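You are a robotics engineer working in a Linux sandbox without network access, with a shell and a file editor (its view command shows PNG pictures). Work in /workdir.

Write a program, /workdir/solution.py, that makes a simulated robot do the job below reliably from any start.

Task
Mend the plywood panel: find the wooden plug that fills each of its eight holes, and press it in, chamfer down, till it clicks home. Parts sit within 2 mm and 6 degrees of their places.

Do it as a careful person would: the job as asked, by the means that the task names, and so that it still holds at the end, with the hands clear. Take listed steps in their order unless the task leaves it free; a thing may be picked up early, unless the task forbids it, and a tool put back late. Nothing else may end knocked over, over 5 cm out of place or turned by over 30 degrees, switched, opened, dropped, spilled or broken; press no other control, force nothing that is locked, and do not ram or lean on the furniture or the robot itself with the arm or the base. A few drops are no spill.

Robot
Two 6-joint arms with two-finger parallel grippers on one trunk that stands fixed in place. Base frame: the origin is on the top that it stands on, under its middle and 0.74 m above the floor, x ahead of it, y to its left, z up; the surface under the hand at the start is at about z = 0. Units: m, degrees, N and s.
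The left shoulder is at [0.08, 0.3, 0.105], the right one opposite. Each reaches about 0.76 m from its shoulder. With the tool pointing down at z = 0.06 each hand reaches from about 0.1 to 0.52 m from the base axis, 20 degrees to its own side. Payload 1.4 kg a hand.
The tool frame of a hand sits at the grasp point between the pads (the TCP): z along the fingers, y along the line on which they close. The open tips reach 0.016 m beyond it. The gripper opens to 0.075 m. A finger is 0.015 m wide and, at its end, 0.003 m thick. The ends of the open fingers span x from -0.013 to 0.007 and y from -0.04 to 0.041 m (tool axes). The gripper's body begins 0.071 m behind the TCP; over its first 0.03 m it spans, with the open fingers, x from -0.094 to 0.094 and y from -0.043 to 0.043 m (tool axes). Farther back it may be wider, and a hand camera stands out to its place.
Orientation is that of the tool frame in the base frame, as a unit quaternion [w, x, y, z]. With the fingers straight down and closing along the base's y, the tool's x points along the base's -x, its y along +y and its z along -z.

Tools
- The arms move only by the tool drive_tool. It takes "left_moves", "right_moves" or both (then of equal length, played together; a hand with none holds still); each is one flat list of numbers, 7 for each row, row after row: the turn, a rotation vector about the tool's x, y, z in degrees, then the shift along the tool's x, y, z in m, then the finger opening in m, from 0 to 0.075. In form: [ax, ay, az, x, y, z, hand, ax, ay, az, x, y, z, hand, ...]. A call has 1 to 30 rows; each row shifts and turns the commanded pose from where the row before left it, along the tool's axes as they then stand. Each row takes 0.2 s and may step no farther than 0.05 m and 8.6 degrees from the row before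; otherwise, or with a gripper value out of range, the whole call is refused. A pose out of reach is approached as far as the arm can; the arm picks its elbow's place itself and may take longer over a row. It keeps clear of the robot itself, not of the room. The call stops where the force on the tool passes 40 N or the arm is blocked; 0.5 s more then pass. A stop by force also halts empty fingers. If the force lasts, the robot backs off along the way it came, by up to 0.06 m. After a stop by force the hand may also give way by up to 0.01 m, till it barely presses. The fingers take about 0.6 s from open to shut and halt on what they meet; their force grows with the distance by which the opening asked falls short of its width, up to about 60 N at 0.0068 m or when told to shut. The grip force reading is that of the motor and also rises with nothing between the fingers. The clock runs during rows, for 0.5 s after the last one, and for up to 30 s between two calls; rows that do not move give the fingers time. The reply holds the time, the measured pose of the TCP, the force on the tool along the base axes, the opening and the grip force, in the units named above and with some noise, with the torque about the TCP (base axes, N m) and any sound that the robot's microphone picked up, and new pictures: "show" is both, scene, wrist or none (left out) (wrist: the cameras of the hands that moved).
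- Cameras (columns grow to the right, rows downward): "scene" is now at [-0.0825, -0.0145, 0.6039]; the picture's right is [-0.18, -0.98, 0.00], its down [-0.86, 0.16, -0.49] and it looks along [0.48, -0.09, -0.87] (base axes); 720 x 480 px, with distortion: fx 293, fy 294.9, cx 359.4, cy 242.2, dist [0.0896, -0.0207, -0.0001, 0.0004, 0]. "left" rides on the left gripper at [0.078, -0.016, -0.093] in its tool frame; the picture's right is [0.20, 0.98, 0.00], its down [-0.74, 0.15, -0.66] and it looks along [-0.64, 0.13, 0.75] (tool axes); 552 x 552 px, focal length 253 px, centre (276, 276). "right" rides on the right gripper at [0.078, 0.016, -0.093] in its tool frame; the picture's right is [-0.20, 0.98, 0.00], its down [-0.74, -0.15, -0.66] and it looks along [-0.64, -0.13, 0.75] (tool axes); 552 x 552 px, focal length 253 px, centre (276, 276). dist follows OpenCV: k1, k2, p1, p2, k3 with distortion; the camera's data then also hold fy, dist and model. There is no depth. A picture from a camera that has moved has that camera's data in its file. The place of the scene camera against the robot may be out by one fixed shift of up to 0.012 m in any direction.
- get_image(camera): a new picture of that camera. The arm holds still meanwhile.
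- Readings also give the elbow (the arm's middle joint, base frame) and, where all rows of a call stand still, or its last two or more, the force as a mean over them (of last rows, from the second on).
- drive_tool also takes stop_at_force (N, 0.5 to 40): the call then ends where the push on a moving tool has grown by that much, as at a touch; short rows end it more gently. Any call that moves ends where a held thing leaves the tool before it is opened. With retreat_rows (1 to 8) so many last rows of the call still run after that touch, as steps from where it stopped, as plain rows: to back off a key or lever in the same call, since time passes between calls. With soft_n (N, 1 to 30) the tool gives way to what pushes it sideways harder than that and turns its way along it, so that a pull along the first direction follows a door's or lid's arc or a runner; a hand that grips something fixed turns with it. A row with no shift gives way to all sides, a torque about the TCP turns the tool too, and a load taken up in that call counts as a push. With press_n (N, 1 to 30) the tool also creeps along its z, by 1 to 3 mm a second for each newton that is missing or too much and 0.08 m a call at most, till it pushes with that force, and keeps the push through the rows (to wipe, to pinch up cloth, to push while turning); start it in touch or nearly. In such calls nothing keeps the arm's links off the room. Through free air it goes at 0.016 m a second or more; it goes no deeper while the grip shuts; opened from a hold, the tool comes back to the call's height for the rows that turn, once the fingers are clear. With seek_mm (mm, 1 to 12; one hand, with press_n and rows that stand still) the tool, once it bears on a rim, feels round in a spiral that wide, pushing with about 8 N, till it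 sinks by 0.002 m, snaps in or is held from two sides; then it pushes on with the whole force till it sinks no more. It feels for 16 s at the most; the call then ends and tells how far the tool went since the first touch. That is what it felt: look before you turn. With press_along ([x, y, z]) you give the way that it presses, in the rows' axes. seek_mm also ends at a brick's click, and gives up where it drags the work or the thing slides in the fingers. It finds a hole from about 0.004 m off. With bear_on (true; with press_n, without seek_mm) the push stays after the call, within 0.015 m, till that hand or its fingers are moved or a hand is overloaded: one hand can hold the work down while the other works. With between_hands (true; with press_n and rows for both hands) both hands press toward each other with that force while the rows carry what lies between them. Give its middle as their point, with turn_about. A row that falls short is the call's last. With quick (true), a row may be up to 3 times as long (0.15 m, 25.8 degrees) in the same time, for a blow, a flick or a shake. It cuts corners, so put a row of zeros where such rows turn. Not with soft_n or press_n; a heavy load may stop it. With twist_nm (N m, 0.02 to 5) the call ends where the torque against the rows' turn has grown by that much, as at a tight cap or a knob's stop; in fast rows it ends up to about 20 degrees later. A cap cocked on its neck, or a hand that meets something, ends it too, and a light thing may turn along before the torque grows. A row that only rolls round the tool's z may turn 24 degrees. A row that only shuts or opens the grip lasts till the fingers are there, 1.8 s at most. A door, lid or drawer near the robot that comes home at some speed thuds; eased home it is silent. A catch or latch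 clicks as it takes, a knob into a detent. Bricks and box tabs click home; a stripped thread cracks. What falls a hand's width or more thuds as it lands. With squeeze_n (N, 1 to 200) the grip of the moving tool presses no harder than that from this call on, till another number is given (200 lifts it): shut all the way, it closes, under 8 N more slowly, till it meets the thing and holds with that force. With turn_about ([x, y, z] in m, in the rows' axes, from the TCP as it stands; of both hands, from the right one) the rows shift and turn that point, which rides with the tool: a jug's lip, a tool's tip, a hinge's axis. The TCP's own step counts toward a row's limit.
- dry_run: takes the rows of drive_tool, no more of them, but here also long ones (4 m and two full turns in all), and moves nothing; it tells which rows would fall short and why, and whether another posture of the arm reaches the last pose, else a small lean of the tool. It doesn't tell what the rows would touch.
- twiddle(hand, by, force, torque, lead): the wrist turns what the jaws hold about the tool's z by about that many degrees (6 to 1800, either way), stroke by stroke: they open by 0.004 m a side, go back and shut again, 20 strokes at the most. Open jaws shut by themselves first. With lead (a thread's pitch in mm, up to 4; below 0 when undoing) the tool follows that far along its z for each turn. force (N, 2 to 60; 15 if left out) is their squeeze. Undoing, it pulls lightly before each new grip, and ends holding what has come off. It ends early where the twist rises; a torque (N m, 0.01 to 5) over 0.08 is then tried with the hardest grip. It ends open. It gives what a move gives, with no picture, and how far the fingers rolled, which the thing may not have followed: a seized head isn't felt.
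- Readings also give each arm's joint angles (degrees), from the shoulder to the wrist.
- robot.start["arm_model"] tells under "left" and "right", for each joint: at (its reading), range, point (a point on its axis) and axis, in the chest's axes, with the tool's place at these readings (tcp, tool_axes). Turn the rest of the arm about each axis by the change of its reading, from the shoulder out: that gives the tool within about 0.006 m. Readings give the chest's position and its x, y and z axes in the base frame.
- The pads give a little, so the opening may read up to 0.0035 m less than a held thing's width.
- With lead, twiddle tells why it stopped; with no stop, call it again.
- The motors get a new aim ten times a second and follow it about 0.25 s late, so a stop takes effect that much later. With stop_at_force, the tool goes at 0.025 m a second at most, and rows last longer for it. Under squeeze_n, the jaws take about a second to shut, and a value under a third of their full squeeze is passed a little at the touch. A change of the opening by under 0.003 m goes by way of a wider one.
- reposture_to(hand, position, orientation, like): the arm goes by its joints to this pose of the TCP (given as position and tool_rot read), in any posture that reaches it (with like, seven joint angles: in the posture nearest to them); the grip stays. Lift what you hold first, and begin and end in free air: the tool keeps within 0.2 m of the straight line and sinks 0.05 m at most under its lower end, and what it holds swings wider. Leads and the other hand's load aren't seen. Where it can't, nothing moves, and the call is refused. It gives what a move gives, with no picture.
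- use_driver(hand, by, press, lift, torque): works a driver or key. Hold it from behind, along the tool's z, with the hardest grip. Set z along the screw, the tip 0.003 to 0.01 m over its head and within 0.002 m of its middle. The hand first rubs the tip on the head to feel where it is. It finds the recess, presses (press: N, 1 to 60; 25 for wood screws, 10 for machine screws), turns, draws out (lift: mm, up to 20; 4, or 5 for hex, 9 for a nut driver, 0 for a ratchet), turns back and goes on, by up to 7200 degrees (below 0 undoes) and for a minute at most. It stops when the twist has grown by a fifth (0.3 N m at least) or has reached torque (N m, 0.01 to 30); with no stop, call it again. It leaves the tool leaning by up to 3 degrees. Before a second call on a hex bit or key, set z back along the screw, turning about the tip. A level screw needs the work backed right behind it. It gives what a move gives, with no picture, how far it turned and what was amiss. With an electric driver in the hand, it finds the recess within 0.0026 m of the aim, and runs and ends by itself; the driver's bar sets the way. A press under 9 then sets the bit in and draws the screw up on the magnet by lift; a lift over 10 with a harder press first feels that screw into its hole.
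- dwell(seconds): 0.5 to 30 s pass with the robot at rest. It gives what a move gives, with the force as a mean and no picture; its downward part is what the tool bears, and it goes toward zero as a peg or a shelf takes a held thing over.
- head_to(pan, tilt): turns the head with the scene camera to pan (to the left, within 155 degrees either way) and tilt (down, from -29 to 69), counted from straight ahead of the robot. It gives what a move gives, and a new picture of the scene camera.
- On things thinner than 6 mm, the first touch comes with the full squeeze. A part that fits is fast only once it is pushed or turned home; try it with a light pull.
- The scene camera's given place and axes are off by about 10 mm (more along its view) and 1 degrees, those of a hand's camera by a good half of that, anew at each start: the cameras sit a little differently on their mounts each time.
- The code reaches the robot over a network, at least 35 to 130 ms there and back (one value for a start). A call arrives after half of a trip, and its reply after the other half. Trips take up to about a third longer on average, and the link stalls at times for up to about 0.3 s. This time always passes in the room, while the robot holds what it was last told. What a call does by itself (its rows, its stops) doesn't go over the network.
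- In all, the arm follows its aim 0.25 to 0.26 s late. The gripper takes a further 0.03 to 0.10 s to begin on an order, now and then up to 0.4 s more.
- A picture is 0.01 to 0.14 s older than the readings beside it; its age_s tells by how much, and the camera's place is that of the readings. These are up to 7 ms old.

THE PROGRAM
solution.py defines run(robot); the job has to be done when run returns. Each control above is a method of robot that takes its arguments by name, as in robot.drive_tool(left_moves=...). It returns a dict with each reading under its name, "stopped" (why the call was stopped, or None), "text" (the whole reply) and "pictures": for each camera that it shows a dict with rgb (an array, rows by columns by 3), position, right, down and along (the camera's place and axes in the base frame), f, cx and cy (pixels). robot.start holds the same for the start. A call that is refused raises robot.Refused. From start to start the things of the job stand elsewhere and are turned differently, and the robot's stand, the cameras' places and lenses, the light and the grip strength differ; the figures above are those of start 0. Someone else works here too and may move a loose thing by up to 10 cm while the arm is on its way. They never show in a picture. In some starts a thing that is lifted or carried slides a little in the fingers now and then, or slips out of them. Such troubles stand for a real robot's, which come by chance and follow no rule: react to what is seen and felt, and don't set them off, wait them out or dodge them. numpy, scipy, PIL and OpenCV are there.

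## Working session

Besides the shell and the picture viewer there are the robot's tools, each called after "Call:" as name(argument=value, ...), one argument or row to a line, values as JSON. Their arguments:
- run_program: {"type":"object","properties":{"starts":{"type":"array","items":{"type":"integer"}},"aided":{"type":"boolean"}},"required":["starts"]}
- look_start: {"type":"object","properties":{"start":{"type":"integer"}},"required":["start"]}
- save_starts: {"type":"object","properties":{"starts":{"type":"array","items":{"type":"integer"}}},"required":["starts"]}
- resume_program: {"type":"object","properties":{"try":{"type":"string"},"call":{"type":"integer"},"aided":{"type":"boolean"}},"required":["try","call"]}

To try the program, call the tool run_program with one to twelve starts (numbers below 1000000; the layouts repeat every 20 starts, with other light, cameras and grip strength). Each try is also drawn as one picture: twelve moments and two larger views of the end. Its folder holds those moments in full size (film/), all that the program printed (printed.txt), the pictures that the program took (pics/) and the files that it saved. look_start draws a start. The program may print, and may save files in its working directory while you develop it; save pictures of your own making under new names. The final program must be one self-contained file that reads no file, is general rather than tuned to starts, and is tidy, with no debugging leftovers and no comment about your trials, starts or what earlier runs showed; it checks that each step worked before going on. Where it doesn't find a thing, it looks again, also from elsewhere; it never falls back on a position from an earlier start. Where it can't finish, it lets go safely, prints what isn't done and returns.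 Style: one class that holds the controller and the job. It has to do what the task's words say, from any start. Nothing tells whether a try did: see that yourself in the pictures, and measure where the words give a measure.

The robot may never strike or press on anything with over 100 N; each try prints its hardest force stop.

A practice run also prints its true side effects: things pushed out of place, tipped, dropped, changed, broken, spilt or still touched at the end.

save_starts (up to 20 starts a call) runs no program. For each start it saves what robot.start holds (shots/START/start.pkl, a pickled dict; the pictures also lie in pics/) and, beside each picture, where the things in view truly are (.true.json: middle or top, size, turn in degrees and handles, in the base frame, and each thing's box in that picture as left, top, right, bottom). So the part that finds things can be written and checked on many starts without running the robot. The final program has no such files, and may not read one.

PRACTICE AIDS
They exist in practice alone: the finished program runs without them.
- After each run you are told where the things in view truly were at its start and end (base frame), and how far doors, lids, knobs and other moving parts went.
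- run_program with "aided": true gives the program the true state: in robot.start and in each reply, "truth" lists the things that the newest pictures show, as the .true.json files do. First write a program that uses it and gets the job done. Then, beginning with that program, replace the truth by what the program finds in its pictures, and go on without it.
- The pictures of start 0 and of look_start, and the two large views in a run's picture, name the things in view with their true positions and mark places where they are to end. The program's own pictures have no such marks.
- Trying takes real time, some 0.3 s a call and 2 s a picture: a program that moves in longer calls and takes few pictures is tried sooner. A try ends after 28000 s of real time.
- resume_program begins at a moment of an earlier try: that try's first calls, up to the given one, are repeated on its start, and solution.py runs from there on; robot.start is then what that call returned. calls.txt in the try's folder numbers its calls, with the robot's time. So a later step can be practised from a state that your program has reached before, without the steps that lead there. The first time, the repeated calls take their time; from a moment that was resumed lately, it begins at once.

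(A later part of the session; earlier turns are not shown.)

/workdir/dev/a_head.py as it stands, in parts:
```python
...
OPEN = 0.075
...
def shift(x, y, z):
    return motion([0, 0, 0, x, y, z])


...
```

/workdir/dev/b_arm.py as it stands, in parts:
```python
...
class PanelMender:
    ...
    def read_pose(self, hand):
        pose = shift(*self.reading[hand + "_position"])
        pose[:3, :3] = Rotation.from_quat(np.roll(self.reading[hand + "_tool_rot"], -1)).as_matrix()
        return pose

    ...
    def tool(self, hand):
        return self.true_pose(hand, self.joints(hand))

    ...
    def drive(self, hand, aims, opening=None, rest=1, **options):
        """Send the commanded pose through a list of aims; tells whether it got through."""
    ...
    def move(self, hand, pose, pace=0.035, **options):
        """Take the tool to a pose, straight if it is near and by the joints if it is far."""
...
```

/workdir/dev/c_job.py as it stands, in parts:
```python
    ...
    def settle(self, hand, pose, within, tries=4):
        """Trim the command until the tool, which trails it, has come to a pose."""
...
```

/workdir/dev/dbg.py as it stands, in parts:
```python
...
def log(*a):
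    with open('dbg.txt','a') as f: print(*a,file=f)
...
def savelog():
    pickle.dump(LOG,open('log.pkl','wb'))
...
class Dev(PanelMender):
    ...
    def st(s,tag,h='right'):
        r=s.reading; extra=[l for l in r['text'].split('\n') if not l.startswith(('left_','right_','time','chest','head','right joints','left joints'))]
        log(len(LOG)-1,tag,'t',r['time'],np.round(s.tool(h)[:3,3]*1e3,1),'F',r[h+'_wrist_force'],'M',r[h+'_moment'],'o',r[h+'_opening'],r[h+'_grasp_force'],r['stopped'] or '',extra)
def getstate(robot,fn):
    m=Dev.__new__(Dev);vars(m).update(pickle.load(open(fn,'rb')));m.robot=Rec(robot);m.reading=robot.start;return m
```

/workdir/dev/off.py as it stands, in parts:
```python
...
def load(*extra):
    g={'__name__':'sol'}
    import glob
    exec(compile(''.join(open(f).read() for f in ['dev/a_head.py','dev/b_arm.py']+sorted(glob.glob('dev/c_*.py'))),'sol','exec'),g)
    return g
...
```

```bash
cd /workdir && cut -c1-260 runs/007_start1/dbg.txt | grep -v settle; ls runs/007_start1 runs/007_start1/pics; cat runs/007_start1/calls.txt | cut -c1-150 | tail -70
```

```text
===== round 0.0256288604187559
plug [0.1548 0.0276 0.0198] -18.280181135982176
7 down t 79.6 [154.6  27.4  27.9] F [0.7, 2.1, 0.7] M [-0.06, -0.01, 0.02] o 0.0459 0.0  []
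8 shut t 80.8 [154.1  26.9  27. ] F [-0.6, -0.8, 0.1] M [0.02, 0.01, 0.03] o 0.0238 57.8  []
9 lift t 82.0 [154.9  28.   59.5] F [1.1, 1.4, -0.4] M [0.02, 0.0, 0.02] o 0.0238 57.7  []
held [-0.46  0.75  0.07  1.14 -0.72 -0.4 ] 0.7567567567567568 37
panel [ 0.01 -0.13 -0.08  0.08  0.68 -0.35] 0.9307958477508651 289
held [ 0.25 -3.7   0.01  0.24 -0.62  0.37] 0.6666666666666666 39
15 over t 90.3 [ 396.2 -437.3   51.1] F [4.0, -1.4, 0.8] M [0.03, 0.04, -0.02] o 0.0238 58.1  []
plug in hole frame [-0.06  0.23  0.1   0.23 -0.07 18.81]
16 step t 91.2 [ 395.7 -436.8   48.8] F [0.5, 1.0, 1.2] M [0.03, 0.0, 0.01] o 0.0238 58.6  []
17 step t 92.0 [ 396.4 -436.7   46.9] F [-0.3, -1.0, 0.6] M [0.04, 0.03, 0.0] o 0.0238 58.5  []
18 step t 92.8 [ 396.3 -437.3   45.4] F [4.1, -0.8, 1.9] M [0.04, 0.07, -0.02] o 0.0238 58.0  []
19 step t 93.6 [ 396.8 -436.9   42.8] F [3.0, -2.3, 0.9] M [0.0, 0.03, 0.04] o 0.0238 57.9  []
20 step t 94.4 [ 396.4 -437.3   41.6] F [0.5, 0.2, 0.8] M [-0.01, 0.05, 0.01] o 0.0238 58.2  []
21 step t 95.2 [ 396.5 -437.4   41.4] F [0.3, 0.1, 2.7] M [-0.04, 0.03, 0.01] o 0.0238 58.1  []
22 step t 96.0 [ 396.5 -437.2   40.9] F [1.3, -0.6, 2.7] M [-0.04, 0.04, -0.01] o 0.0238 57.9  []
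23 step t 96.7 [ 396.5 -437.1   41. ] F [2.5, -0.5, 4.8] M [-0.04, 0.12, 0.03] o 0.0238 58.0  []
24 step t 97.5 [ 396.5 -437.1   40.9] F [3.0, -0.8, 6.6] M [-0.1, 0.09, -0.06] o 0.0238 58.1  []
plug in hole frame [ 0.19  0.17 -0.07 -0.01  0.25  8.58]
26 open t 98.8 [ 401.6 -438.1   41.6] F [1.2, -1.0, 5.6] M [-0.03, 0.1, -0.01] o 0.0404 0.1  []
[{'name': 'small round plug', 'centre': [0.384, -0.436, 0.026], 'size': [0.025, 0.025, 0.016], 'yaw': 156.0, 'tilt': 0, 'foot_top_z': [0.018, 0.034]}] [ 0.3956 -0.4386  0.024 ]
===== boat 0.059335617460542084
plug [0.2272 0.0445 0.0194] 69.57469956195968
35 down t 110.0 [227.9  44.5  28. ] F [0.9, 1.1, 1.9] M [-0.06, 0.03, -0.01] o 0.0384 0.1  []
36 shut t 111.2 [227.4  44.2  27.3] F [-1.0, -1.6, -0.1] M [0.05, 0.0, -0.03] o 0.0167 57.9  []
37 lift t 112.3 [228.   42.9  58.2] F [0.0, -2.5, -1.5] M [-0.02, -0.04, 0.02] o 0.0167 58.0  []
held [ 0.15 -2.98  0.1  -0.05  0.23  0.26] 0.896551724137931 29
panel [ 0.02  0.13 -0.05  0.36 -0.24  0.29] 0.9313186813186813 364
held [ 0.05  0.49  0.35  0.45  0.29 -0.28] 0.9310344827586207 29
46 over t 120.7 [ 311.7 -228.1   49.9] F [-0.8, 0.0, -1.0] M [0.03, 0.01, -0.05] o 0.0167 58.1  []
plug in hole frame [ -0.09   0.24 179.95   0.1   -0.21  18.25]
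47 press8 t 123.4 [ 312.6 -228.3   46.6] F [-2.2, 0.1, 6.6] M [0.3, -0.07, 0.05] o 0.0166 57.9  []
48 press25 t 126.0 [ 310.9 -230.8   42.1] F [-2.0, 3.5, 22.1] M [-0.01, -0.03, 0.11] o 0.0166 57.9  []
plug in hole frame [   0.51    2.69 -179.87    2.92   -0.49   10.39]
50 open t 127.2 [ 318.3 -232.1   41.5] F [0.2, 3.6, 21.5] M [0.16, 0.34, -0.03] o 0.0337 0.1  []
[{'name': 'small boat plug', 'centre': [0.298, -0.227, 0.026], 'size': [0.058, 0.018, 0.016], 'yaw': -95.0, 'tilt': 0, 'foot_top_z': [0.018, 0.034]}] [ 0.311  -0.2287  0.0239]
===== oval 0.06244461538273549
plug [0.1576 0.1244 0.018 ] -86.70198959142601
Traceback (most recent call last):
  File "solution.py", line 731, in run
    grip=pick(m,k,roll=-60);approach(m,k,grip,off)
  File "solution.py", line 707, in pick
  File "solution.py", line 437, in move
    raise Unfinished(f"the {hand} hand cannot reach {np.round(pose[:3, 3], 3)}")
<run_path>.Unfinished: the right hand cannot reach [0.158 0.124 0.04 ]

runs/007_start1:
calls.txt
dbg.txt
film
film.png
log.pkl
pics
printed.txt
solution.py

runs/007_start1/pics:
042_right.json
042_right.png
052_right.json
052_right.png
055_right.json
055_right.png
058_right.json
058_right.png
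069_right.json
069_right.png
073_right.json
073_right.png
076_right.json
076_right.png
085_right.json
085_right.png
087_right.json
087_right.png
094_right.json
094_right.png
098_right.json
098_right.png
101_right.json
101_right.png
103_right.json
103_right.png
14 25.6 s get_image
15 31.2 s drive_tool
16 31.2 s get_image
17 36.5 s drive_tool
18 36.5 s get_image
19 42.4 s drive_tool
20 42.4 s get_image
21 57.3 s drive_tool
22 57.4 s get_image
23 59.0 s drive_tool
24 59.0 s get_image
25 65.2 s drive_tool
26 65.3 s get_image
27 67.3 s drive_tool
28 67.4 s get_image
29 71.3 s drive_tool
30 74.6 s drive_tool
31 74.7 s get_image
32 76.0 s drive_tool
33 76.8 s drive_tool
34 77.6 s drive_tool
35 78.8 s drive_tool
36 79.6 s drive_tool
37 80.8 s drive_tool
38 82.0 s drive_tool
39 82.1 s get_image
40 87.9 s drive_tool
41 88.0 s get_image
42 89.5 s drive_tool
43 90.3 s drive_tool
44 90.4 s get_image
45 91.2 s drive_tool
46 92.0 s drive_tool
47 92.8 s drive_tool
48 93.6 s drive_tool
49 94.4 s drive_tool
50 95.2 s drive_tool
51 96.0 s drive_tool
52 96.7 s drive_tool
53 97.5 s drive_tool
54 97.6 s get_image
55 98.8 s drive_tool
56 100.0 s drive_tool
57 100.1 s get_image
58 105.0 s drive_tool
59 105.1 s get_image
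60 106.4 s drive_tool
61 107.2 s drive_tool
62 108.0 s drive_tool
63 109.2 s drive_tool
64 110.0 s drive_tool
65 111.2 s drive_tool
66 112.3 s drive_tool
67 112.4 s get_image
68 115.9 s drive_tool
69 116.0 s get_image
70 117.5 s drive_tool
71 118.3 s drive_tool
72 119.1 s drive_tool
73 119.9 s drive_tool
74 120.7 s drive_tool
75 120.8 s get_image
76 123.4 s drive_tool
77 126.0 s drive_tool
78 126.0 s get_image
79 127.2 s drive_tool
80 128.5 s drive_tool
81 128.5 s get_image
82 132.4 s drive_tool
83 132.5 s get_image
```

```bash
cd /workdir && cat > dev/e7.py <<'E'
def run(robot):
    m=getstate(robot,'/workdir/runs/006_start1/state.pkl');h='right'
    m.arms[h].aim=m.read_pose(h);m.arms[h].opening=0
    try:
        for j in range(14):
            ok=m.drive(h,[shift(0,0,-0.003)@m.arms[h].aim],rest=0);m.st('step')
            if not ok: break
        log(m.reading['text'])
        log([t for t in m.robot.get_image(camera=h)['truth'] if 'small round' in t['name']])
    except Exception: log(traceback.format_exc())
    savelog()
E
cat dev/a_head.py dev/b_arm.py dev/c_job.py dev/dbg.py dev/e7.py > solution.py
```

```text
(no output)
```

Call:
resume_program(
  try="007_start1",
  call=53,
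  aided=true,
)

```text
start 1: the program ran to its end; ended at 109 s after 15 calls; force stops 0; side effects: knotty panel is still touched; plug round m is still touched; picture: runs/008_start1/film.png
truly, at the start (base frame, m): plywood panel middle [0.364, -0.284, 0.012], turned -95.0 degrees; medium round plug middle [0.345, -0.627, 0.012], turned -96.0 degrees; small boat plug middle [0.213, 0.048, 0.012], turned -108.0 degrees; tiny round plug middle [0.218, 0.138, 0.012], turned -94.0 degrees; large oval plug middle [0.141, 0.123, 0.012], turned -86.0 degrees; small oval plug middle [0.339, -0.724, 0.012], turned -131.0 degrees; large round plug middle [0.289, 0.125, 0.012], turned -94.0 degrees; large boat plug middle [0.267, -0.674, 0.012], turned -84.0 degrees; small round plug middle [0.14, 0.028, 0.012], turned -94.0 degrees; plug tray middle [0.214, 0.078, 0.006], turned -94.0 degrees; sound board middle [0.666, 0.054, 0.036], turned -90.0 degrees; sound board middle [0.67, 0.051, 0.012], turned -89.0 degrees; plug tray middle [0.339, -0.682, 0.006], turned -96.0 degrees
truly, at the end (base frame, m): plywood panel middle [0.364, -0.284, 0.012], turned -95.0 degrees; medium round plug middle [0.345, -0.627, 0.012], turned -96.0 degrees; small boat plug middle [0.213, 0.048, 0.012], turned -108.0 degrees; tiny round plug middle [0.218, 0.138, 0.012], turned -94.0 degrees; large oval plug middle [0.141, 0.123, 0.012], turned -86.0 degrees; small oval plug middle [0.339, -0.724, 0.012], turned -131.0 degrees; large round plug middle [0.289, 0.125, 0.012], turned -94.0 degrees; large boat plug middle [0.267, -0.674, 0.012], turned -84.0 degrees; small round plug middle [0.384, -0.436, 0.025], turned 156.0 degrees; plug tray middle [0.339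, -0.682, 0.006], turned -96.0 degrees; plug tray middle [0.214, 0.078, 0.006], turned -94.0 degrees; sound board middle [0.666, 0.054, 0.036], turned -90.0 degrees; sound board middle [0.67, 0.051, 0.012], turned -89.0 degrees
```

```bash
cd /workdir && cut -c1-260 runs/008_start1/dbg.txt
```

```text
1 step t 98.2 [ 396.4 -437.7   41.1] F [2.7, -1.5, 8.2] M [-0.04, 0.07, 0.03] o 0.0236 57.6  []
2 step t 99.0 [ 396.4 -437.7   41. ] F [2.0, -1.8, 9.6] M [0.04, 0.18, 0.06] o 0.0236 57.6  []
3 step t 99.8 [ 396.4 -437.5   40.9] F [2.9, -1.9, 10.8] M [-0.02, 0.22, 0.08] o 0.0236 58.0  []
4 step t 100.6 [ 396.6 -437.2   41.1] F [2.3, -2.6, 12.4] M [0.02, 0.22, 0.04] o 0.0236 57.3  []
5 step t 101.4 [ 396.6 -437.2   40.8] F [1.2, -2.0, 14.4] M [-0.04, 0.21, 0.06] o 0.0236 57.7  []
6 step t 102.2 [ 396.6 -437.1   40.8] F [0.8, -2.5, 15.3] M [-0.11, 0.21, 0.03] o 0.0236 58.2  []
7 step t 103.0 [ 396.6 -437.    40.7] F [0.9, -2.2, 17.2] M [-0.03, 0.33, 0.02] o 0.0236 58.0  []
8 step t 103.7 [ 396.8 -437.    40.4] F [0.7, -1.7, 20.1] M [0.02, 0.43, 0.08] o 0.0236 57.5  []
9 step t 104.5 [ 396.6 -437.    40.5] F [1.2, -2.5, 20.1] M [0.02, 0.64, 0.07] o 0.0236 57.5  []
10 step t 105.3 [ 396.6 -437.1   40.4] F [2.0, -3.1, 22.2] M [0.01, 0.8, 0.14] o 0.0236 58.1  []
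11 step t 106.1 [ 396.5 -437.3   40.3] F [-1.0, -2.0, 21.9] M [-0.06, 0.23, 0.01] o 0.0236 58.2  ['heard: pop']
12 step t 106.9 [ 396.4 -437.2   40.5] F [-1.9, -1.8, 23.0] M [-0.07, 0.3, 0.02] o 0.0236 57.9  []
13 step t 107.7 [ 396.3 -437.2   40.4] F [-2.6, -2.0, 24.6] M [-0.06, 0.29, 0.01] o 0.0236 57.6  []
14 step t 108.5 [ 396.4 -437.3   40.3] F [-3.7, -1.9, 25.4] M [-0.09, 0.28, 0.0] o 0.0236 57.4  []
time: 108.5
left_position: [0.3969, 0.2962, 0.1299]
left_tool_rot: [-0.008, 0.0, 1.0, -0.003]
left_wrist_force: [-0.9, -0.4, -0.1]
left_moment: [0.01, 0.01, -0.01]
left_opening: 0.075
left_grasp_force: 0.0
left_joint angles: [0.5, 25.5, 0.0, 72.2, 83.1, 89.7, 0.4]
left_elbow: [0.1937, 0.2979, 0.3408]
right_position: [0.3841, -0.4276, 0.0394]
right_tool_rot: [-0.01, 0.727, 0.686, 0.012]
right_wrist_force: [-3.7, -1.9, 25.4]
right_moment: [-0.09, 0.28, 0.0]
right_opening: 0.0236
right_grasp_force: 57.4
right_joint angles: [-28.8, 23.3, 0.0, 96.4, 60.9, 88.4, 64.5]
right_elbow: [0.1689, -0.3599, 0.3458]
right joints allow a turn about the tool's z of: [50.0, -190.0]
chest position: [-0.0002, 0.0, 0.105]
chest axes: [[1.0, 0.0, 0.0003], [0.0, 1.0, -0.0004], [-0.0003, 0.0004, 1.0]]
head pan, tilt: [-24.6, 65.4]
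[{'name': 'small round plug', 'centre': [0.384, -0.436, 0.025], 'size': [0.025, 0.025, 0.016], 'yaw': 156.0, 'tilt': 2, 'foot_top_z': [0.017, 0.034]}]
```

```bash
cd /workdir && python -c "
import pickle
L=pickle.load(open('runs/008_start1/log.pkl','rb'))
r=L[11][2];print({k:v for k,v in r.items() if k not in('text','truth','pictures')})"
cat > dev/e7.py <<'E'
def run(robot):
    m=getstate(robot,'/workdir/runs/006_start1/state.pkl');h='right'
    m.arms[h].aim=m.read_pose(h);m.arms[h].opening=0
    def T(): log([t for t in m.robot.get_image(camera=h)['truth'] if 'small round' in t['name']])
    try:
        P=m.tool(h)
        for f in (12,16,20,24,28,30,30):
            m.drive(h,[],rest=8,press_n=f);m.st('press%d'%f);T()
        m.drive(h,[],rest=8,press_n=2);m.st('press2');T()
        m.drive(h,[],rest=3);m.st('rest')
        m.drive(h,[],opening=0.045,rest=3);m.st('open');T()
        m.move(h,shift(0,0,0.015)@P);m.st('up');T()
        m.drive(h,[],opening=0.0,rest=4);m.st('shut');
        m.settle(h,shift(0,0,0.012)@P,0.001)
        for f in (10,20,25,30,30):
            m.drive(h,[],rest=10,press_n=f);m.st('press%d'%f);T()
        m.move(h,shift(0,0,0.04)@P,opening=OPEN);m.st('up');T()
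    except Exception: log(traceback.format_exc())
    savelog()
E
cat dev/a_head.py dev/b_arm.py dev/c_job.py dev/dbg.py dev/e7.py > solution.py
```

```text
{'stopped': None, 'time': 106.1, 'left_position': [0.3969, 0.2962, 0.1299], 'left_tool_rot': [-0.008, 0.0, 1.0, -0.003], 'left_wrist_force': [0.1, 0.1, -0.5], 'left_moment': [0.02, -0.02, 0.01], 'left_opening': 0.075, 'left_grasp_force': 0.1, 'left_joint angles': [0.5, 25.5, 0.0, 72.2, 83.1, 89.7, 0.4], 'left_elbow': [0.1937, 0.2979, 0.3408], 'right_position': [0.3842, -0.4276, 0.0396], 'right_tool_rot': [-0.014, 0.727, 0.686, 0.01], 'right_wrist_force': [-1.0, -2.0, 21.9], 'right_moment': [-0.06, 0.23, 0.01], 'right_opening': 0.0236, 'right_grasp_force': 58.2, 'right_joint angles': [-28.8, 23.8, 0.0, 95.7, 61.7, 88.4, 64.5], 'right_elbow': [0.1727, -0.3639, 0.3476], "right joints allow a turn about the tool's z of": [50.0, -190.0], 'chest position': [-0.0002, 0.0, 0.105], 'chest axes': [[1.0, 0.0, 0.0003], [0.0, 1.0, -0.0003], [-0.0003, 0.0003, 1.0]], 'head pan, tilt': [-24.6, 65.4], 'heard': 'pop'}
```

Call:
resume_program(
  try="007_start1",
  call=53,
  aided=true,
)

```text
start 1: the program ran to its end; ended at 139 s after 38 calls; force stops 0; side effects: knotty panel is still touched; picture: runs/009_start1/film.png
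truly, at the start (base frame, m): plywood panel middle [0.364, -0.284, 0.012], turned -95.0 degrees; medium round plug middle [0.345, -0.627, 0.012], turned -96.0 degrees; small boat plug middle [0.213, 0.048, 0.012], turned -108.0 degrees; tiny round plug middle [0.218, 0.138, 0.012], turned -94.0 degrees; large oval plug middle [0.141, 0.123, 0.012], turned -86.0 degrees; small oval plug middle [0.339, -0.724, 0.012], turned -131.0 degrees; large round plug middle [0.289, 0.125, 0.012], turned -94.0 degrees; large boat plug middle [0.267, -0.674, 0.012], turned -84.0 degrees; small round plug middle [0.14, 0.028, 0.012], turned -94.0 degrees; plug tray middle [0.214, 0.078, 0.006], turned -94.0 degrees; sound board middle [0.666, 0.054, 0.036], turned -90.0 degrees; sound board middle [0.67, 0.051, 0.012], turned -89.0 degrees; plug tray middle [0.339, -0.682, 0.006], turned -96.0 degrees
truly, at the end (base frame, m): plywood panel middle [0.364, -0.284, 0.012], turned -95.0 degrees; medium round plug middle [0.345, -0.627, 0.012], turned -96.0 degrees; small boat plug middle [0.213, 0.048, 0.012], turned -108.0 degrees; tiny round plug middle [0.218, 0.138, 0.012], turned -94.0 degrees; large oval plug middle [0.141, 0.123, 0.012], turned -86.0 degrees; small oval plug middle [0.339, -0.724, 0.012], turned -131.0 degrees; large round plug middle [0.289, 0.125, 0.012], turned -94.0 degrees; large boat plug middle [0.267, -0.674, 0.012], turned -84.0 degrees; small round plug middle [0.385, -0.435, 0.026], turned 155.0 degrees; plug tray middle [0.339, -0.682, 0.006], turned -96.0 degrees; plug tray middle [0.214, 0.078, 0.006], turned -94.0 degrees; sound board middle [0.666, 0.054, 0.036], turned -90.0 degrees; sound board middle [0.67, 0.051, 0.012], turned -89.0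 degrees
```

```bash
cd /workdir && cut -c1-260 runs/009_start1/dbg.txt | grep -v settle
```

```text
1 press12 t 99.7 [ 396.5 -437.4   40.9] F [2.5, -2.0, 11.2] M [0.03, 0.19, 0.05] o 0.0236 57.5  []
[{'name': 'small round plug', 'centre': [0.384, -0.435, 0.025], 'size': [0.025, 0.025, 0.016], 'yaw': 156.0, 'tilt': 1, 'foot_top_z': [0.017, 0.033]}]
3 press16 t 102.0 [ 396.6 -437.1   40.8] F [1.5, -2.0, 15.6] M [0.0, 0.28, 0.07] o 0.0236 57.5  []
[{'name': 'small round plug', 'centre': [0.384, -0.435, 0.025], 'size': [0.025, 0.025, 0.016], 'yaw': 156.0, 'tilt': 1, 'foot_top_z': [0.017, 0.033]}]
5 press20 t 104.2 [ 396.6 -437.1   40.5] F [1.0, -2.7, 19.6] M [0.07, 0.61, 0.12] o 0.0236 57.5  []
[{'name': 'small round plug', 'centre': [0.384, -0.435, 0.025], 'size': [0.025, 0.025, 0.016], 'yaw': 156.0, 'tilt': 1, 'foot_top_z': [0.017, 0.034]}]
7 press24 t 106.5 [ 396.2 -437.3   40.3] F [-1.4, -2.0, 24.1] M [-0.07, 0.32, -0.02] o 0.0236 57.4  ['heard: pop']
[{'name': 'small round plug', 'centre': [0.384, -0.436, 0.025], 'size': [0.025, 0.025, 0.016], 'yaw': 156.0, 'tilt': 2, 'foot_top_z': [0.017, 0.034]}]
9 press28 t 108.8 [ 395.4 -436.7   39.7] F [-2.8, -1.9, 26.2] M [-0.08, 0.3, -0.02] o 0.0236 57.9  []
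[{'name': 'small round plug', 'centre': [0.384, -0.436, 0.025], 'size': [0.025, 0.025, 0.016], 'yaw': 156.0, 'tilt': 2, 'foot_top_z': [0.017, 0.034]}]
11 press30 t 111.1 [ 394.2 -436.1   35.9] F [-3.3, -2.1, 28.9] M [-0.09, 0.31, -0.05] o 0.0236 57.9  []
[{'name': 'small round plug', 'centre': [0.384, -0.436, 0.025], 'size': [0.025, 0.025, 0.016], 'yaw': 156.0, 'tilt': 3, 'foot_top_z': [0.017, 0.034]}]
13 press30 t 113.4 [ 393.9 -436.    35.6] F [-3.4, -2.6, 30.7] M [-0.1, 0.36, -0.02] o 0.0236 58.0  []
[{'name': 'small round plug', 'centre': [0.384, -0.435, 0.026], 'size': [0.025, 0.025, 0.016], 'yaw': 156.0, 'tilt': 3, 'foot_top_z': [0.017, 0.034]}]
15 press2 t 115.7 [ 396.2 -437.    40.9] F [-5.1, 0.3, 8.3] M [0.01, -0.02, 0.04] o 0.0236 57.9  []
[{'name': 'small round plug', 'centre': [0.384, -0.435, 0.025], 'size': [0.025, 0.025, 0.016], 'yaw': 156.0, 'tilt': 2, 'foot_top_z': [0.017, 0.034]}]
17 rest t 117.0 [ 396.4 -437.    40.9] F [-5.2, 0.5, 9.6] M [-0.04, 0.01, 0.02] o 0.0236 57.5  []
18 open t 118.3 [ 405.4 -437.9   42.3] F [-0.8, -0.6, 9.4] M [-0.01, 0.1, 0.0] o 0.0441 0.1  []
[{'name': 'small round plug', 'centre': [0.384, -0.436, 0.025], 'size': [0.025, 0.025, 0.016], 'yaw': 156.0, 'tilt': 0, 'foot_top_z': [0.017, 0.033]}]
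20 up t 119.5 [ 403.8 -438.    41.2] F [3.9, -1.4, 3.0] M [0.07, 0.06, 0.02] o 0.0441 0.0  []
[{'name': 'small round plug', 'centre': [0.384, -0.436, 0.025], 'size': [0.025, 0.025, 0.016], 'yaw': 156.0, 'tilt': 0, 'foot_top_z': [0.017, 0.033]}]
22 shut t 121.3 [ 397.8 -436.8   40.9] F [-0.7, -0.7, 3.2] M [0.05, -0.02, 0.01] o 0.0239 58.1  []
27 press10 t 127.2 [ 396.8 -438.9   47.2] F [3.9, -2.4, 8.4] M [-0.07, 0.09, -0.01] o 0.0239 58.0  []
[{'name': 'small round plug', 'centre': [0.384, -0.438, 0.032], 'size': [0.025, 0.025, 0.016], 'yaw': 156.0, 'tilt': 1, 'foot_top_z': [0.024, 0.04]}]
29 press20 t 129.8 [ 396.7 -436.7   40.8] F [0.1, -1.3, 16.9] M [-0.05, 0.16, -0.04] o 0.0239 58.0  []
[{'name': 'small round plug', 'centre': [0.384, -0.435, 0.026], 'size': [0.025, 0.025, 0.016], 'yaw': 155.0, 'tilt': 2, 'foot_top_z': [0.017, 0.034]}]
31 press25 t 132.6 [ 396.3 -436.9   40.5] F [-2.1, -2.2, 25.1] M [-0.05, 0.32, 0.01] o 0.0239 57.6  []
[{'name': 'small round plug', 'centre': [0.384, -0.435, 0.026], 'size': [0.025, 0.025, 0.016], 'yaw': 155.0, 'tilt': 3, 'foot_top_z': [0.017, 0.035]}]
33 press30 t 135.3 [ 394.7 -436.5   37.1] F [-3.8, -2.2, 28.8] M [-0.12, 0.33, 0.0] o 0.0239 58.0  []
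[{'name': 'small round plug', 'centre': [0.384, -0.435, 0.026], 'size': [0.025, 0.025, 0.016], 'yaw': 155.0, 'tilt': 3, 'foot_top_z': [0.017, 0.035]}]
35 press30 t 138.0 [ 393.9 -435.7   35.5] F [-3.2, -2.5, 30.4] M [-0.14, 0.37, 0.02] o 0.0239 58.3  []
[{'name': 'small round plug', 'centre': [0.384, -0.435, 0.026], 'size': [0.025, 0.025, 0.016], 'yaw': 155.0, 'tilt': 3, 'foot_top_z': [0.017, 0.035]}]
37 up t 139.2 [ 418.4 -439.6   43.7] F [-0.1, 0.8, 5.9] M [0.12, 0.11, -0.01] o 0.0746 0.1  []
[{'name': 'small round plug', 'centre': [0.385, -0.435, 0.026], 'size': [0.025, 0.025, 0.016], 'yaw': 155.0, 'tilt': 0, 'foot_top_z': [0.018, 0.034]}]
```

```bash
cd /workdir && python -c "
import pickle
for run in ('007_start1','008_start1','009_start1'):
    L=pickle.load(open(f'runs/{run}/log.pkl','rb'))
    for i,(n,k,r) in enumerate(L):
        if 'heard' in r or 'heard' in r['text']: print(run,i,n,r.get('heard'))
L=pickle.load(open(f'runs/007_start1/log.pkl','rb'))
print(L[47][2]['text']); print(L[25][2]['text']); print(L[25][2]['truth'])
"; cat start0/pics/*scene*.true.json 2>/dev/null | head -c 1500; ls start0/pics
```

```text
008_start1 11 drive_tool pop
009_start1 7 drive_tool pop
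time: 123.4
left_position: [0.3969, 0.2962, 0.1299]
left_tool_rot: [-0.008, 0.0, 1.0, -0.003]
left_wrist_force: [-0.1, 0.1, -0.6]
left_mean force: [0.13, -0.03, -0.04]
left_moment: [-0.04, -0.01, 0.03]
left_opening: 0.075
left_grasp_force: 0.0
left_joint angles: [0.5, 25.5, 0.0, 72.2, 83.1, 89.7, 0.4]
left_elbow: [0.1937, 0.2979, 0.3408]
right_position: [0.3004, -0.2314, 0.0448]
right_tool_rot: [-0.043, -0.687, 0.725, 0.001]
right_wrist_force: [-2.2, 0.1, 6.6]
right_mean force: [0.77, 0.97, 6.77]
right_moment: [0.3, -0.07, 0.05]
right_opening: 0.0166
right_grasp_force: 57.9
right_joint angles: [25.7, 6.5, 0.0, 117.1, 61.1, 91.4, -61.1]
right_elbow: [0.1046, -0.2803, 0.3683]
right joints allow a turn about the tool's z of: [190.0, -50.0]
chest position: [-0.0002, 0.0, 0.105]
chest axes: [[1.0, 0.0, 0.0001], [0.0, 1.0, 0.0], [-0.0001, 0.0, 1.0]]
head pan, tilt: [-24.6, 65.4]
taken
[{'name': 'plywood panel', 'centre': [0.364, -0.284, 0.012], 'size': [0.44, 0.24, 0.024], 'yaw': -95.0, 'tilt': 0, 'foot_top_z': [0.0, 0.024]}, {'name': 'medium round plug', 'centre': [0.345, -0.627, 0.012], 'size': [0.03, 0.03, 0.016], 'yaw': -96.0, 'tilt': 0, 'foot_top_z': [0.004, 0.02]}, {'name': 'small boat plug', 'centre': [0.213, 0.048, 0.012], 'size': [0.058, 0.018, 0.016], 'yaw': -108.0, 'tilt': 0, 'foot_top_z': [0.004, 0.02]}, {'name': 'tiny round plug', 'centre': [0.218, 0.138, 0.012], 'size': [0.02, 0.02, 0.016], 'yaw': -94.0, 'tilt': 0, 'foot_top_z': [0.004, 0.02]}, {'name': 'large oval plug', 'centre': [0.141, 0.123, 0.012], 'size': [0.062, 0.03, 0.016], 'yaw': -86.0, 'tilt': 0, 'foot_top_z': [0.004, 0.02]}, {'name': 'small oval plug', 'centre': [0.339, -0.724, 0.012], 'size': [0.046, 0.02, 0.016], 'yaw': -131.0, 'tilt': 0, 'foot_top_z': [0.004, 0.02]}, {'name': 'large round plug', 'centre':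 [0.289, 0.125, 0.012], 'size': [0.04, 0.04, 0.016], 'yaw': -94.0, 'tilt': 0, 'foot_top_z': [0.004, 0.02]}, {'name': 'large boat plug', 'centre': [0.267, -0.674, 0.012], 'size': [0.082, 0.028, 0.016], 'yaw': -84.0, 'tilt': 0, 'foot_top_z': [0.004, 0.02]}, {'name': 'small round plug', 'centre': [0.384, -0.436, 0.026], 'size': [0.025, 0.025, 0.016], 'yaw': 156.0, 'tilt': 1, 'foot_top_z': [0.017, 0.034]}, {'name': 'plug tray', 'centre': [0.339, -0.682, 0.006], 'size': [0.2, 0.245, 0.011], 'yaw': -96.0, 'tilt': 0, 'foot_top_z': [0.0, 0.011]}, {'name': 'plug tray', 'centre': [0.214, 0.078, 0.006], 'size': [0.2, 0.245, 0.011], 'yaw': -94.0, 'tilt': 0, 'foot_top_z': [0.0, 0.011]}, {'name': 'sound board', 'centre': [0.666, 0.054, 0.036], 'size': [0.44, 0.2, 0.024], 'yaw': -90.0, 'tilt': 0, 'foot_top_z': [0.024, 0.048]}, {'name': 'sound board', 'centre': [0.67, 0.051, 0.012], 'size': [0.44, 0.2, 0.024], 'yaw': -89.0, 'tilt': 0, 'foot_top_z': [0.0, 0.024]}]
000_left.json
000_left.png
000_right.json
000_right.png
000_scene.json
000_scene.png
```

View /workdir/runs/009_start1/film.png

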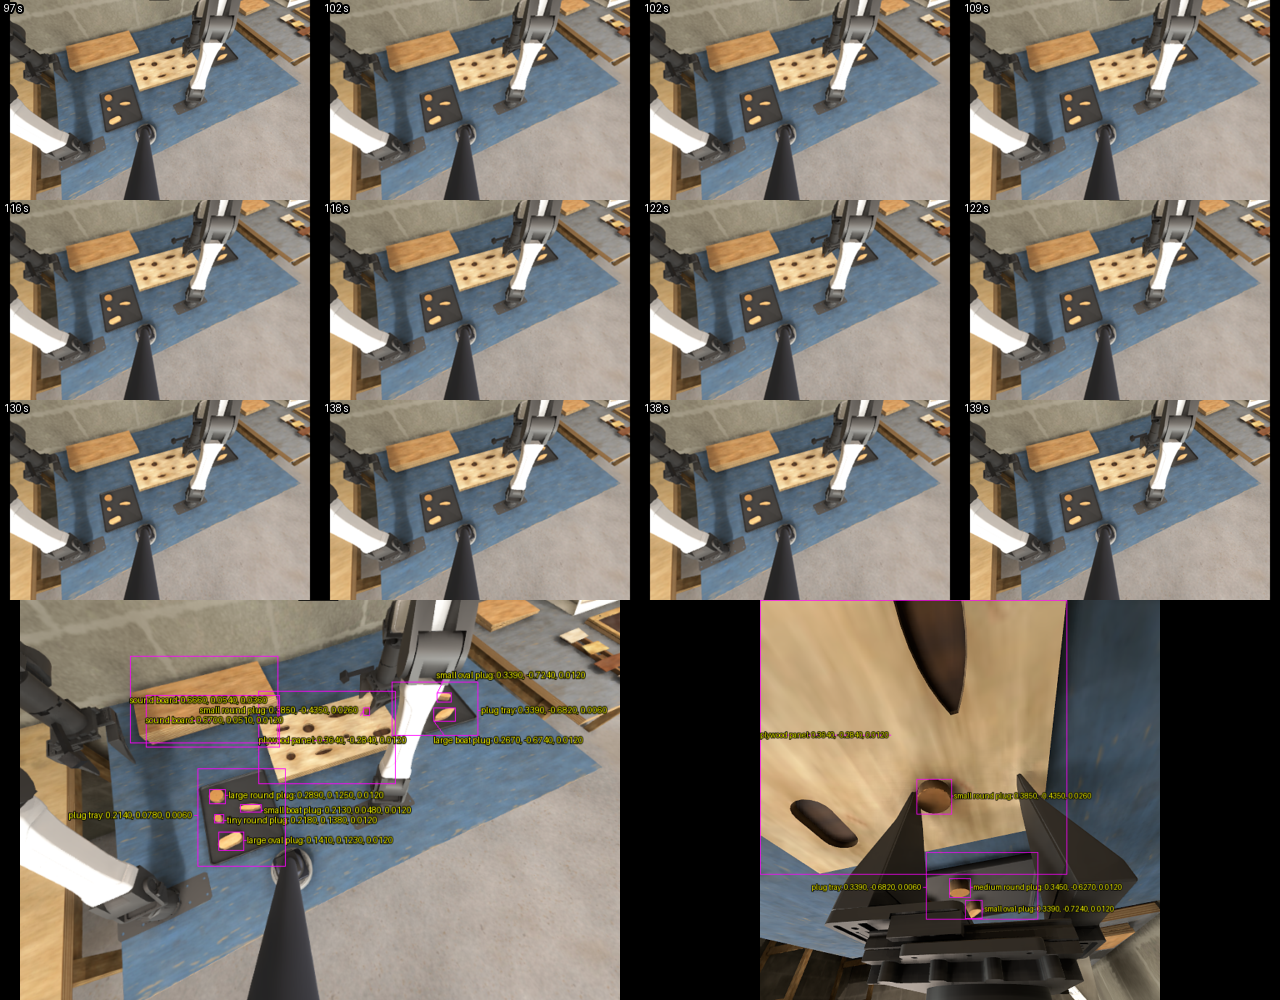

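```bash
cd /workdir && cat > dev/e7.py <<'E'
def run(robot):
    m=getstate(robot,'/workdir/runs/006_start1/state.pkl');h='right'
    A=m.read_pose(h);m.arms[h].aim=shift(0,0,-0.0078)@A;m.arms[h].opening=0
    def T(): log('      ',[(t['centre'],t['tilt'],t['foot_top_z']) for t in m.robot.get_image(camera=h)['truth'] if 'small round' in t['name']])
    def to(dz,tag):
        z0=m.arms[h].aim[2,3]-A[2,3];n=int(abs(dz-z0)/0.004)+1
        m.drive(h,[shift(0,0,z0+(dz-z0)*(i+1)/n)@A for i in range(n)],rest=2);m.st(tag+' %.0f'%(dz*1e3));T()
    try:
        for d in (0.008,0.016,0.024,0.030):
            to(-d,'down')
            to(0.0,'zero');to(0.005,'pull');to(0.010,'pull')
            if m.reading['right_wrist_force'][2]<-3:
                to(0.02,'pull');to(0.03,'pull');to(0.04,'pull');break
            to(0.0,'zero')
    except Exception: log(traceback.format_exc())
    savelog()
E
cat dev/a_head.py dev/b_arm.py dev/c_job.py dev/dbg.py dev/e7.py > solution.py
```

```text
(no output)
```

Call:
resume_program(
  try="007_start1",
  call=53,
  aided=true,
)

```text
start 1: the program ran to its end; ended at 108 s after 14 calls; force stops 0; side effects: plug round m is still touched; picture: runs/010_start1/film.png
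truly, at the start (base frame, m): plywood panel middle [0.364, -0.284, 0.012], turned -95.0 degrees; medium round plug middle [0.345, -0.627, 0.012], turned -96.0 degrees; small boat plug middle [0.213, 0.048, 0.012], turned -108.0 degrees; tiny round plug middle [0.218, 0.138, 0.012], turned -94.0 degrees; large oval plug middle [0.141, 0.123, 0.012], turned -86.0 degrees; small oval plug middle [0.339, -0.724, 0.012], turned -131.0 degrees; large round plug middle [0.289, 0.125, 0.012], turned -94.0 degrees; large boat plug middle [0.267, -0.674, 0.012], turned -84.0 degrees; small round plug middle [0.14, 0.028, 0.012], turned -94.0 degrees; plug tray middle [0.214, 0.078, 0.006], turned -94.0 degrees; sound board middle [0.666, 0.054, 0.036], turned -90.0 degrees; sound board middle [0.67, 0.051, 0.012], turned -89.0 degrees; plug tray middle [0.339, -0.682, 0.006], turned -96.0 degrees
truly, at the end (base frame, m): plywood panel middle [0.363, -0.285, 0.012], turned -95.0 degrees; medium round plug middle [0.345, -0.627, 0.012], turned -96.0 degrees; small boat plug middle [0.213, 0.048, 0.012], turned -108.0 degrees; tiny round plug middle [0.218, 0.138, 0.012], turned -94.0 degrees; large oval plug middle [0.141, 0.123, 0.012], turned -86.0 degrees; small oval plug middle [0.339, -0.724, 0.012], turned -131.0 degrees; large round plug middle [0.289, 0.125, 0.012], turned -94.0 degrees; large boat plug middle [0.267, -0.674, 0.012], turned -84.0 degrees; small round plug middle [0.383, -0.435, 0.058], turned 156.0 degrees; plug tray middle [0.339, -0.682, 0.006], turned -96.0 degrees; plug tray middle [0.214, 0.078, 0.006], turned -94.0 degrees; sound board middle [0.666, 0.054, 0.036], turned -90.0 degrees; sound board middle [0.67, 0.051, 0.012], turned -89.0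 degrees
```

```bash
cd /workdir && cut -c1-260 runs/010_start1/dbg.txt | grep -v settle
```

```text
1 down -8 t 98.6 [ 396.4 -437.8   41.2] F [2.5, -1.9, 6.3] M [0.01, 0.07, 0.06] o 0.0236 58.1  []
       [([0.384, -0.436, 0.025], 1, [0.017, 0.033])]
3 zero 0 t 100.3 [ 396.3 -437.8   41.4] F [-0.3, 0.6, 1.5] M [0.09, 0.03, 0.06] o 0.0236 57.7  []
       [([0.384, -0.435, 0.025], 1, [0.017, 0.033])]
5 pull 5 t 101.8 [ 396.4 -437.5   41.5] F [-1.7, -0.2, -1.8] M [0.15, 0.0, 0.04] o 0.0236 58.0  []
       [([0.384, -0.436, 0.025], 1, [0.017, 0.033])]
7 pull 10 t 103.3 [ 396.  -437.    41.7] F [-2.6, 1.0, -5.3] M [0.14, 0.1, 0.1] o 0.0236 57.6  []
       [([0.384, -0.436, 0.025], 1, [0.017, 0.033])]
9 pull 20 t 105.0 [ 394.6 -436.6   54.4] F [-0.7, 0.2, -0.9] M [0.01, -0.02, 0.01] o 0.0236 57.5  ['heard: pop']
       [([0.382, -0.435, 0.038], 0, [0.03, 0.046])]
11 pull 30 t 106.7 [ 395.3 -436.9   64.9] F [0.3, -0.8, -1.0] M [-0.04, -0.06, 0.0] o 0.0236 57.1  []
       [([0.383, -0.435, 0.048], 0, [0.04, 0.057])]
13 pull 40 t 108.4 [ 395.7 -437.3   74.4] F [0.5, -0.9, -0.8] M [0.02, 0.0, 0.04] o 0.0236 57.5  []
       [([0.383, -0.435, 0.058], 0, [0.05, 0.066])]
```

```bash
cd /workdir && cat > dev/e7.py <<'E'
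def run(robot):
    m=getstate(robot,'/workdir/runs/006_start1/state.pkl');h='right'
    A=shift(0,0,-0.0101)@m.read_pose(h);m.arms[h].aim=m.read_pose(h);m.arms[h].opening=0
    def T(): log('      ',[(t['centre'],t['tilt'],t['foot_top_z']) for t in m.robot.get_image(camera=h)['truth'] if 'small round' in t['name']])
    def to(dz,tag,rest=2):
        z0=m.arms[h].aim[2,3]-A[2,3];n=int(abs(dz-z0)/0.004)+1
        m.drive(h,[shift(0,0,z0+(dz-z0)*(i+1)/n)@A for i in range(n)],rest=rest);m.st(tag+' %.0f'%(dz*1e3))
    try:
        for d in (0.002,0.005,0.008,0.012,0.016,0.02,0.012):
            to(-d,'down',4);T()
            to(0.008,'pull')
            if m.reading['right_wrist_force'][2]<-2:
                for z in (10,12,14,16,18,20): to(z*1e-3,'pull',0)
                to(0.008,'back')
    except Exception: log(traceback.format_exc())
    savelog()
E
cat dev/a_head.py dev/b_arm.py dev/c_job.py dev/dbg.py dev/e7.py > solution.py
```

```text
(no output)
```

Call:
resume_program(
  try="007_start1",
  call=43,
  aided=true,
)

```text
start 1: the program ran to its end; ended at 162 s after 63 calls; force stops 0; side effects: plug round m is still touched; picture: runs/011_start1/film.png
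truly, at the start (base frame, m): plywood panel middle [0.364, -0.284, 0.012], turned -95.0 degrees; medium round plug middle [0.345, -0.627, 0.012], turned -96.0 degrees; small boat plug middle [0.213, 0.048, 0.012], turned -108.0 degrees; tiny round plug middle [0.218, 0.138, 0.012], turned -94.0 degrees; large oval plug middle [0.141, 0.123, 0.012], turned -86.0 degrees; small oval plug middle [0.339, -0.724, 0.012], turned -131.0 degrees; large round plug middle [0.289, 0.125, 0.012], turned -94.0 degrees; large boat plug middle [0.267, -0.674, 0.012], turned -84.0 degrees; small round plug middle [0.14, 0.028, 0.012], turned -94.0 degrees; plug tray middle [0.214, 0.078, 0.006], turned -94.0 degrees; sound board middle [0.666, 0.054, 0.036], turned -90.0 degrees; sound board middle [0.67, 0.051, 0.012], turned -89.0 degrees; plug tray middle [0.339, -0.682, 0.006], turned -96.0 degrees
truly, at the end (base frame, m): plywood panel middle [0.363, -0.285, 0.012], turned -95.0 degrees; medium round plug middle [0.345, -0.627, 0.012], turned -96.0 degrees; small boat plug middle [0.213, 0.048, 0.012], turned -108.0 degrees; tiny round plug middle [0.218, 0.138, 0.012], turned -94.0 degrees; large oval plug middle [0.141, 0.123, 0.012], turned -86.0 degrees; small oval plug middle [0.339, -0.724, 0.012], turned -131.0 degrees; large round plug middle [0.289, 0.125, 0.012], turned -94.0 degrees; large boat plug middle [0.267, -0.674, 0.012], turned -84.0 degrees; small round plug middle [0.382, -0.435, 0.033], turned 155.0 degrees; plug tray middle [0.339, -0.682, 0.006], turned -96.0 degrees; plug tray middle [0.214, 0.078, 0.006], turned -94.0 degrees; sound board middle [0.666, 0.054, 0.036], turned -90.0 degrees; sound board middle [0.67, 0.051, 0.012], turned -89.0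 degrees
```

```bash
cd /workdir && cut -c1-260 runs/011_start1/dbg.txt | grep -v settle
```

```text
1 down -2 t 92.4 [ 396.8 -437.6   41.4] F [1.0, -0.7, 2.6] M [0.04, 0.16, 0.02] o 0.0236 58.0  ['heard: snap']
       [([0.384, -0.435, 0.025], 1, [0.017, 0.033])]
3 pull 8 t 94.1 [ 396.2 -437.1   41.7] F [-0.8, 1.2, -4.4] M [0.11, -0.09, 0.09] o 0.0236 57.5  []
4 pull 10 t 94.9 [ 395.8 -437.3   41.9] F [-0.2, 0.0, -6.7] M [0.13, -0.03, 0.08] o 0.0236 57.1  []
5 pull 12 t 95.7 [ 396.2 -437.1   45.6] F [-1.3, -0.1, -2.1] M [-0.02, -0.09, 0.0] o 0.0236 57.6  ['heard: pop']
6 pull 14 t 96.5 [ 396.  -437.1   48.5] F [1.1, -0.2, 0.0] M [-0.05, -0.07, 0.03] o 0.0236 57.8  []
7 pull 16 t 97.4 [ 395.3 -436.5   50.9] F [-0.1, -0.4, 0.2] M [-0.01, -0.01, 0.01] o 0.0236 57.8  []
8 pull 18 t 98.2 [ 394.7 -436.1   53.1] F [0.5, 0.2, -1.5] M [0.01, -0.06, 0.02] o 0.0236 57.5  []
9 pull 20 t 99.0 [ 394.5 -436.5   55.1] F [-0.4, 1.0, -2.4] M [-0.02, -0.03, 0.01] o 0.0236 57.8  []
10 back 8 t 100.6 [ 396.3 -437.1   49.3] F [1.0, 0.4, 1.3] M [0.03, 0.03, 0.01] o 0.0236 57.6  []
11 down -5 t 102.8 [ 396.6 -437.3   41.4] F [2.1, -1.7, 4.0] M [0.06, 0.1, 0.05] o 0.0236 57.6  ['heard: snap']
       [([0.384, -0.436, 0.025], 1, [0.017, 0.034])]
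13 pull 8 t 104.7 [ 395.9 -437.    41.7] F [-1.7, 1.1, -4.6] M [0.15, 0.01, 0.1] o 0.0236 57.8  []
14 pull 10 t 105.4 [ 395.8 -436.5   42.1] F [-3.3, 1.6, -6.3] M [0.13, -0.04, 0.15] o 0.0236 58.0  []
15 pull 12 t 106.2 [ 395.3 -437.4   42.1] F [0.3, 0.0, -6.8] M [0.11, 0.01, 0.09] o 0.0236 57.2  []
16 pull 14 t 107.0 [ 396.  -437.2   47.4] F [-0.2, -0.5, -0.9] M [-0.03, -0.01, 0.02] o 0.0236 57.8  ['heard: pop']
17 pull 16 t 107.8 [ 395.1 -435.8   51.2] F [-0.6, 0.0, -2.0] M [0.01, -0.04, 0.02] o 0.0236 58.0  []
18 pull 18 t 108.6 [ 395.  -436.3   52.9] F [-0.2, 0.3, 0.5] M [0.0, -0.01, 0.05] o 0.0236 58.1  []
19 pull 20 t 109.4 [ 394.5 -436.9   55. ] F [-3.1, 2.2, -2.4] M [-0.03, -0.04, -0.03] o 0.0236 57.6  []
20 back 8 t 111.0 [ 396.2 -436.9   48.9] F [1.0, 0.1, 0.8] M [0.02, 0.01, 0.03] o 0.0236 58.3  []
21 down -8 t 113.4 [ 396.2 -437.2   41. ] F [2.5, -1.8, 6.5] M [0.0, 0.15, 0.05] o 0.0236 57.4  ['heard: snap']
       [([0.384, -0.436, 0.025], 1, [0.017, 0.033])]
23 pull 8 t 115.5 [ 396.  -436.7   41.7] F [-0.6, -0.4, -1.8] M [0.1, -0.02, 0.16] o 0.0236 57.8  []
24 down -12 t 118.1 [ 396.6 -437.1   41. ] F [3.8, -3.0, 9.2] M [-0.02, 0.17, 0.05] o 0.0236 58.0  []
       [([0.384, -0.436, 0.025], 1, [0.017, 0.033])]
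26 pull 8 t 120.3 [ 396.5 -436.7   41.7] F [-0.4, 0.0, -4.5] M [0.14, 0.04, 0.08] o 0.0236 57.7  []
27 pull 10 t 121.1 [ 396.2 -436.6   41.9] F [-1.5, 0.9, -5.6] M [0.14, 0.09, 0.11] o 0.0236 57.5  []
28 pull 12 t 121.9 [ 395.9 -437.    44.5] F [-1.6, -0.1, -2.3] M [-0.04, -0.03, 0.05] o 0.0236 57.5  ['heard: pop']
29 pull 14 t 122.7 [ 396.1 -436.9   49.1] F [-1.1, -0.1, -1.1] M [0.02, -0.08, 0.04] o 0.0236 57.8  []
30 pull 16 t 123.5 [ 395.2 -436.    51.4] F [0.2, 0.7, -1.4] M [-0.02, -0.04, 0.01] o 0.0236 57.8  []
31 pull 18 t 124.3 [ 395.1 -436.2   52.9] F [-0.4, 0.2, -0.9] M [-0.01, 0.0, 0.03] o 0.0236 57.7  []
32 pull 20 t 125.1 [ 394.8 -435.9   55. ] F [-2.8, 1.6, -2.4] M [-0.01, -0.02, -0.01] o 0.0236 57.5  []
33 back 8 t 126.7 [ 396.  -436.8   49.3] F [-0.1, 0.2, 0.6] M [0.03, 0.0, 0.02] o 0.0236 57.8  []
34 down -16 t 129.5 [ 396.7 -436.8   40.7] F [3.1, -3.4, 10.3] M [0.01, 0.21, -0.02] o 0.0236 57.1  ['heard: snap']
       [([0.383, -0.436, 0.025], 1, [0.017, 0.033])]
36 pull 8 t 131.9 [ 395.8 -436.5   41.7] F [-0.8, 1.8, -3.8] M [0.15, -0.03, 0.04] o 0.0236 58.2  []
37 pull 10 t 132.7 [ 395.5 -436.4   41.8] F [-2.5, 0.9, -5.1] M [0.21, 0.07, 0.03] o 0.0236 57.9  []
38 pull 12 t 133.5 [ 395.  -437.4   42.4] F [-3.1, 1.7, -8.8] M [0.19, 0.07, 0.07] o 0.0236 57.7  []
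39 pull 14 t 134.3 [ 395.9 -437.    50.2] F [-1.2, 0.3, -0.6] M [-0.04, -0.05, 0.03] o 0.0236 57.0  ['heard: pop']
40 pull 16 t 135.1 [ 394.6 -436.    51.4] F [-3.6, 1.8, -1.9] M [-0.04, -0.07, 0.01] o 0.0236 58.4  []
41 pull 18 t 135.9 [ 394.9 -436.6   53.3] F [-0.1, -0.4, -0.9] M [0.02, -0.02, -0.03] o 0.0236 57.8  []
42 pull 20 t 136.7 [ 394.7 -435.5   54.9] F [-0.1, -0.4, -1.7] M [-0.02, -0.03, 0.0] o 0.0236 57.7  []
43 back 8 t 138.3 [ 395.6 -436.6   49.3] F [-0.5, -0.2, 0.3] M [0.0, 0.05, 0.02] o 0.0236 58.1  []
44 down -20 t 141.3 [ 396.1 -437.1   40.8] F [2.4, -2.7, 12.3] M [-0.04, 0.21, 0.05] o 0.0236 57.3  ['heard: snap']
       [([0.383, -0.436, 0.025], 1, [0.017, 0.033])]
46 pull 8 t 143.9 [ 395.5 -436.4   41.5] F [-4.2, 2.1, -4.4] M [0.14, 0.11, 0.08] o 0.0236 57.4  []
47 pull 10 t 144.9 [ 395.9 -436.7   47. ] F [-1.1, 0.1, -0.5] M [-0.01, -0.05, 0.0] o 0.0236 57.5  ['heard: pop']
48 pull 12 t 145.7 [ 395.1 -436.2   47.7] F [-0.4, -0.2, -0.8] M [-0.02, -0.06, 0.07] o 0.0236 57.9  []
49 pull 14 t 146.5 [ 394.8 -436.1   49.9] F [-3.5, 1.2, -0.8] M [0.01, -0.05, 0.03] o 0.0236 58.2  []
50 pull 16 t 147.3 [ 394.4 -436.    51.6] F [-2.9, 1.5, -2.0] M [-0.02, -0.04, 0.01] o 0.0236 57.2  []
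51 pull 18 t 148.1 [ 394.8 -436.    53.5] F [-1.1, 0.2, -1.7] M [0.0, 0.01, -0.03] o 0.0236 57.8  []
52 pull 20 t 148.9 [ 394.6 -435.8   55.4] F [0.2, 0.0, -0.7] M [-0.02, -0.02, 0.02] o 0.0236 57.5  []
53 back 8 t 150.5 [ 395.7 -435.8   48.6] F [0.1, -0.9, 0.2] M [0.03, 0.03, -0.02] o 0.0236 57.9  []
54 down -12 t 153.1 [ 396.2 -436.9   40.9] F [2.4, -2.9, 8.7] M [-0.03, 0.14, -0.02] o 0.0236 58.0  ['heard: snap']
       [([0.383, -0.436, 0.025], 1, [0.017, 0.033])]
56 pull 8 t 155.4 [ 395.7 -436.4   41.8] F [-1.2, 0.6, -3.3] M [0.06, 0.01, 0.09] o 0.0236 58.4  []
57 pull 10 t 156.2 [ 395.4 -436.3   42. ] F [-1.5, -0.5, -5.5] M [0.11, 0.07, 0.06] o 0.0236 57.4  []
58 pull 12 t 157.0 [ 395.3 -436.2   42.1] F [-3.0, 0.4, -7.3] M [0.17, 0.0, 0.13] o 0.0236 58.0  []
59 pull 14 t 157.8 [ 395.4 -436.4   47.4] F [-0.7, 0.9, -1.7] M [0.03, -0.04, 0.02] o 0.0236 57.7  ['heard: pop']
60 pull 16 t 158.6 [ 394.9 -436.1   50.2] F [-0.4, -0.2, -0.5] M [-0.03, -0.05, 0.02] o 0.0236 58.0  []
61 pull 18 t 159.4 [ 394.7 -435.7   53.2] F [-3.8, 2.0, -1.5] M [-0.01, -0.07, 0.03] o 0.0236 58.2  []
62 pull 20 t 160.2 [ 394.9 -435.9   55.1] F [-1.5, 0.3, -0.3] M [-0.04, -0.06, 0.02] o 0.0236 57.9  []
63 back 8 t 161.8 [ 395.8 -436.2   49. ] F [0.5, -0.3, 0.8] M [0.03, 0.04, 0.02] o 0.0236 57.1  []
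```

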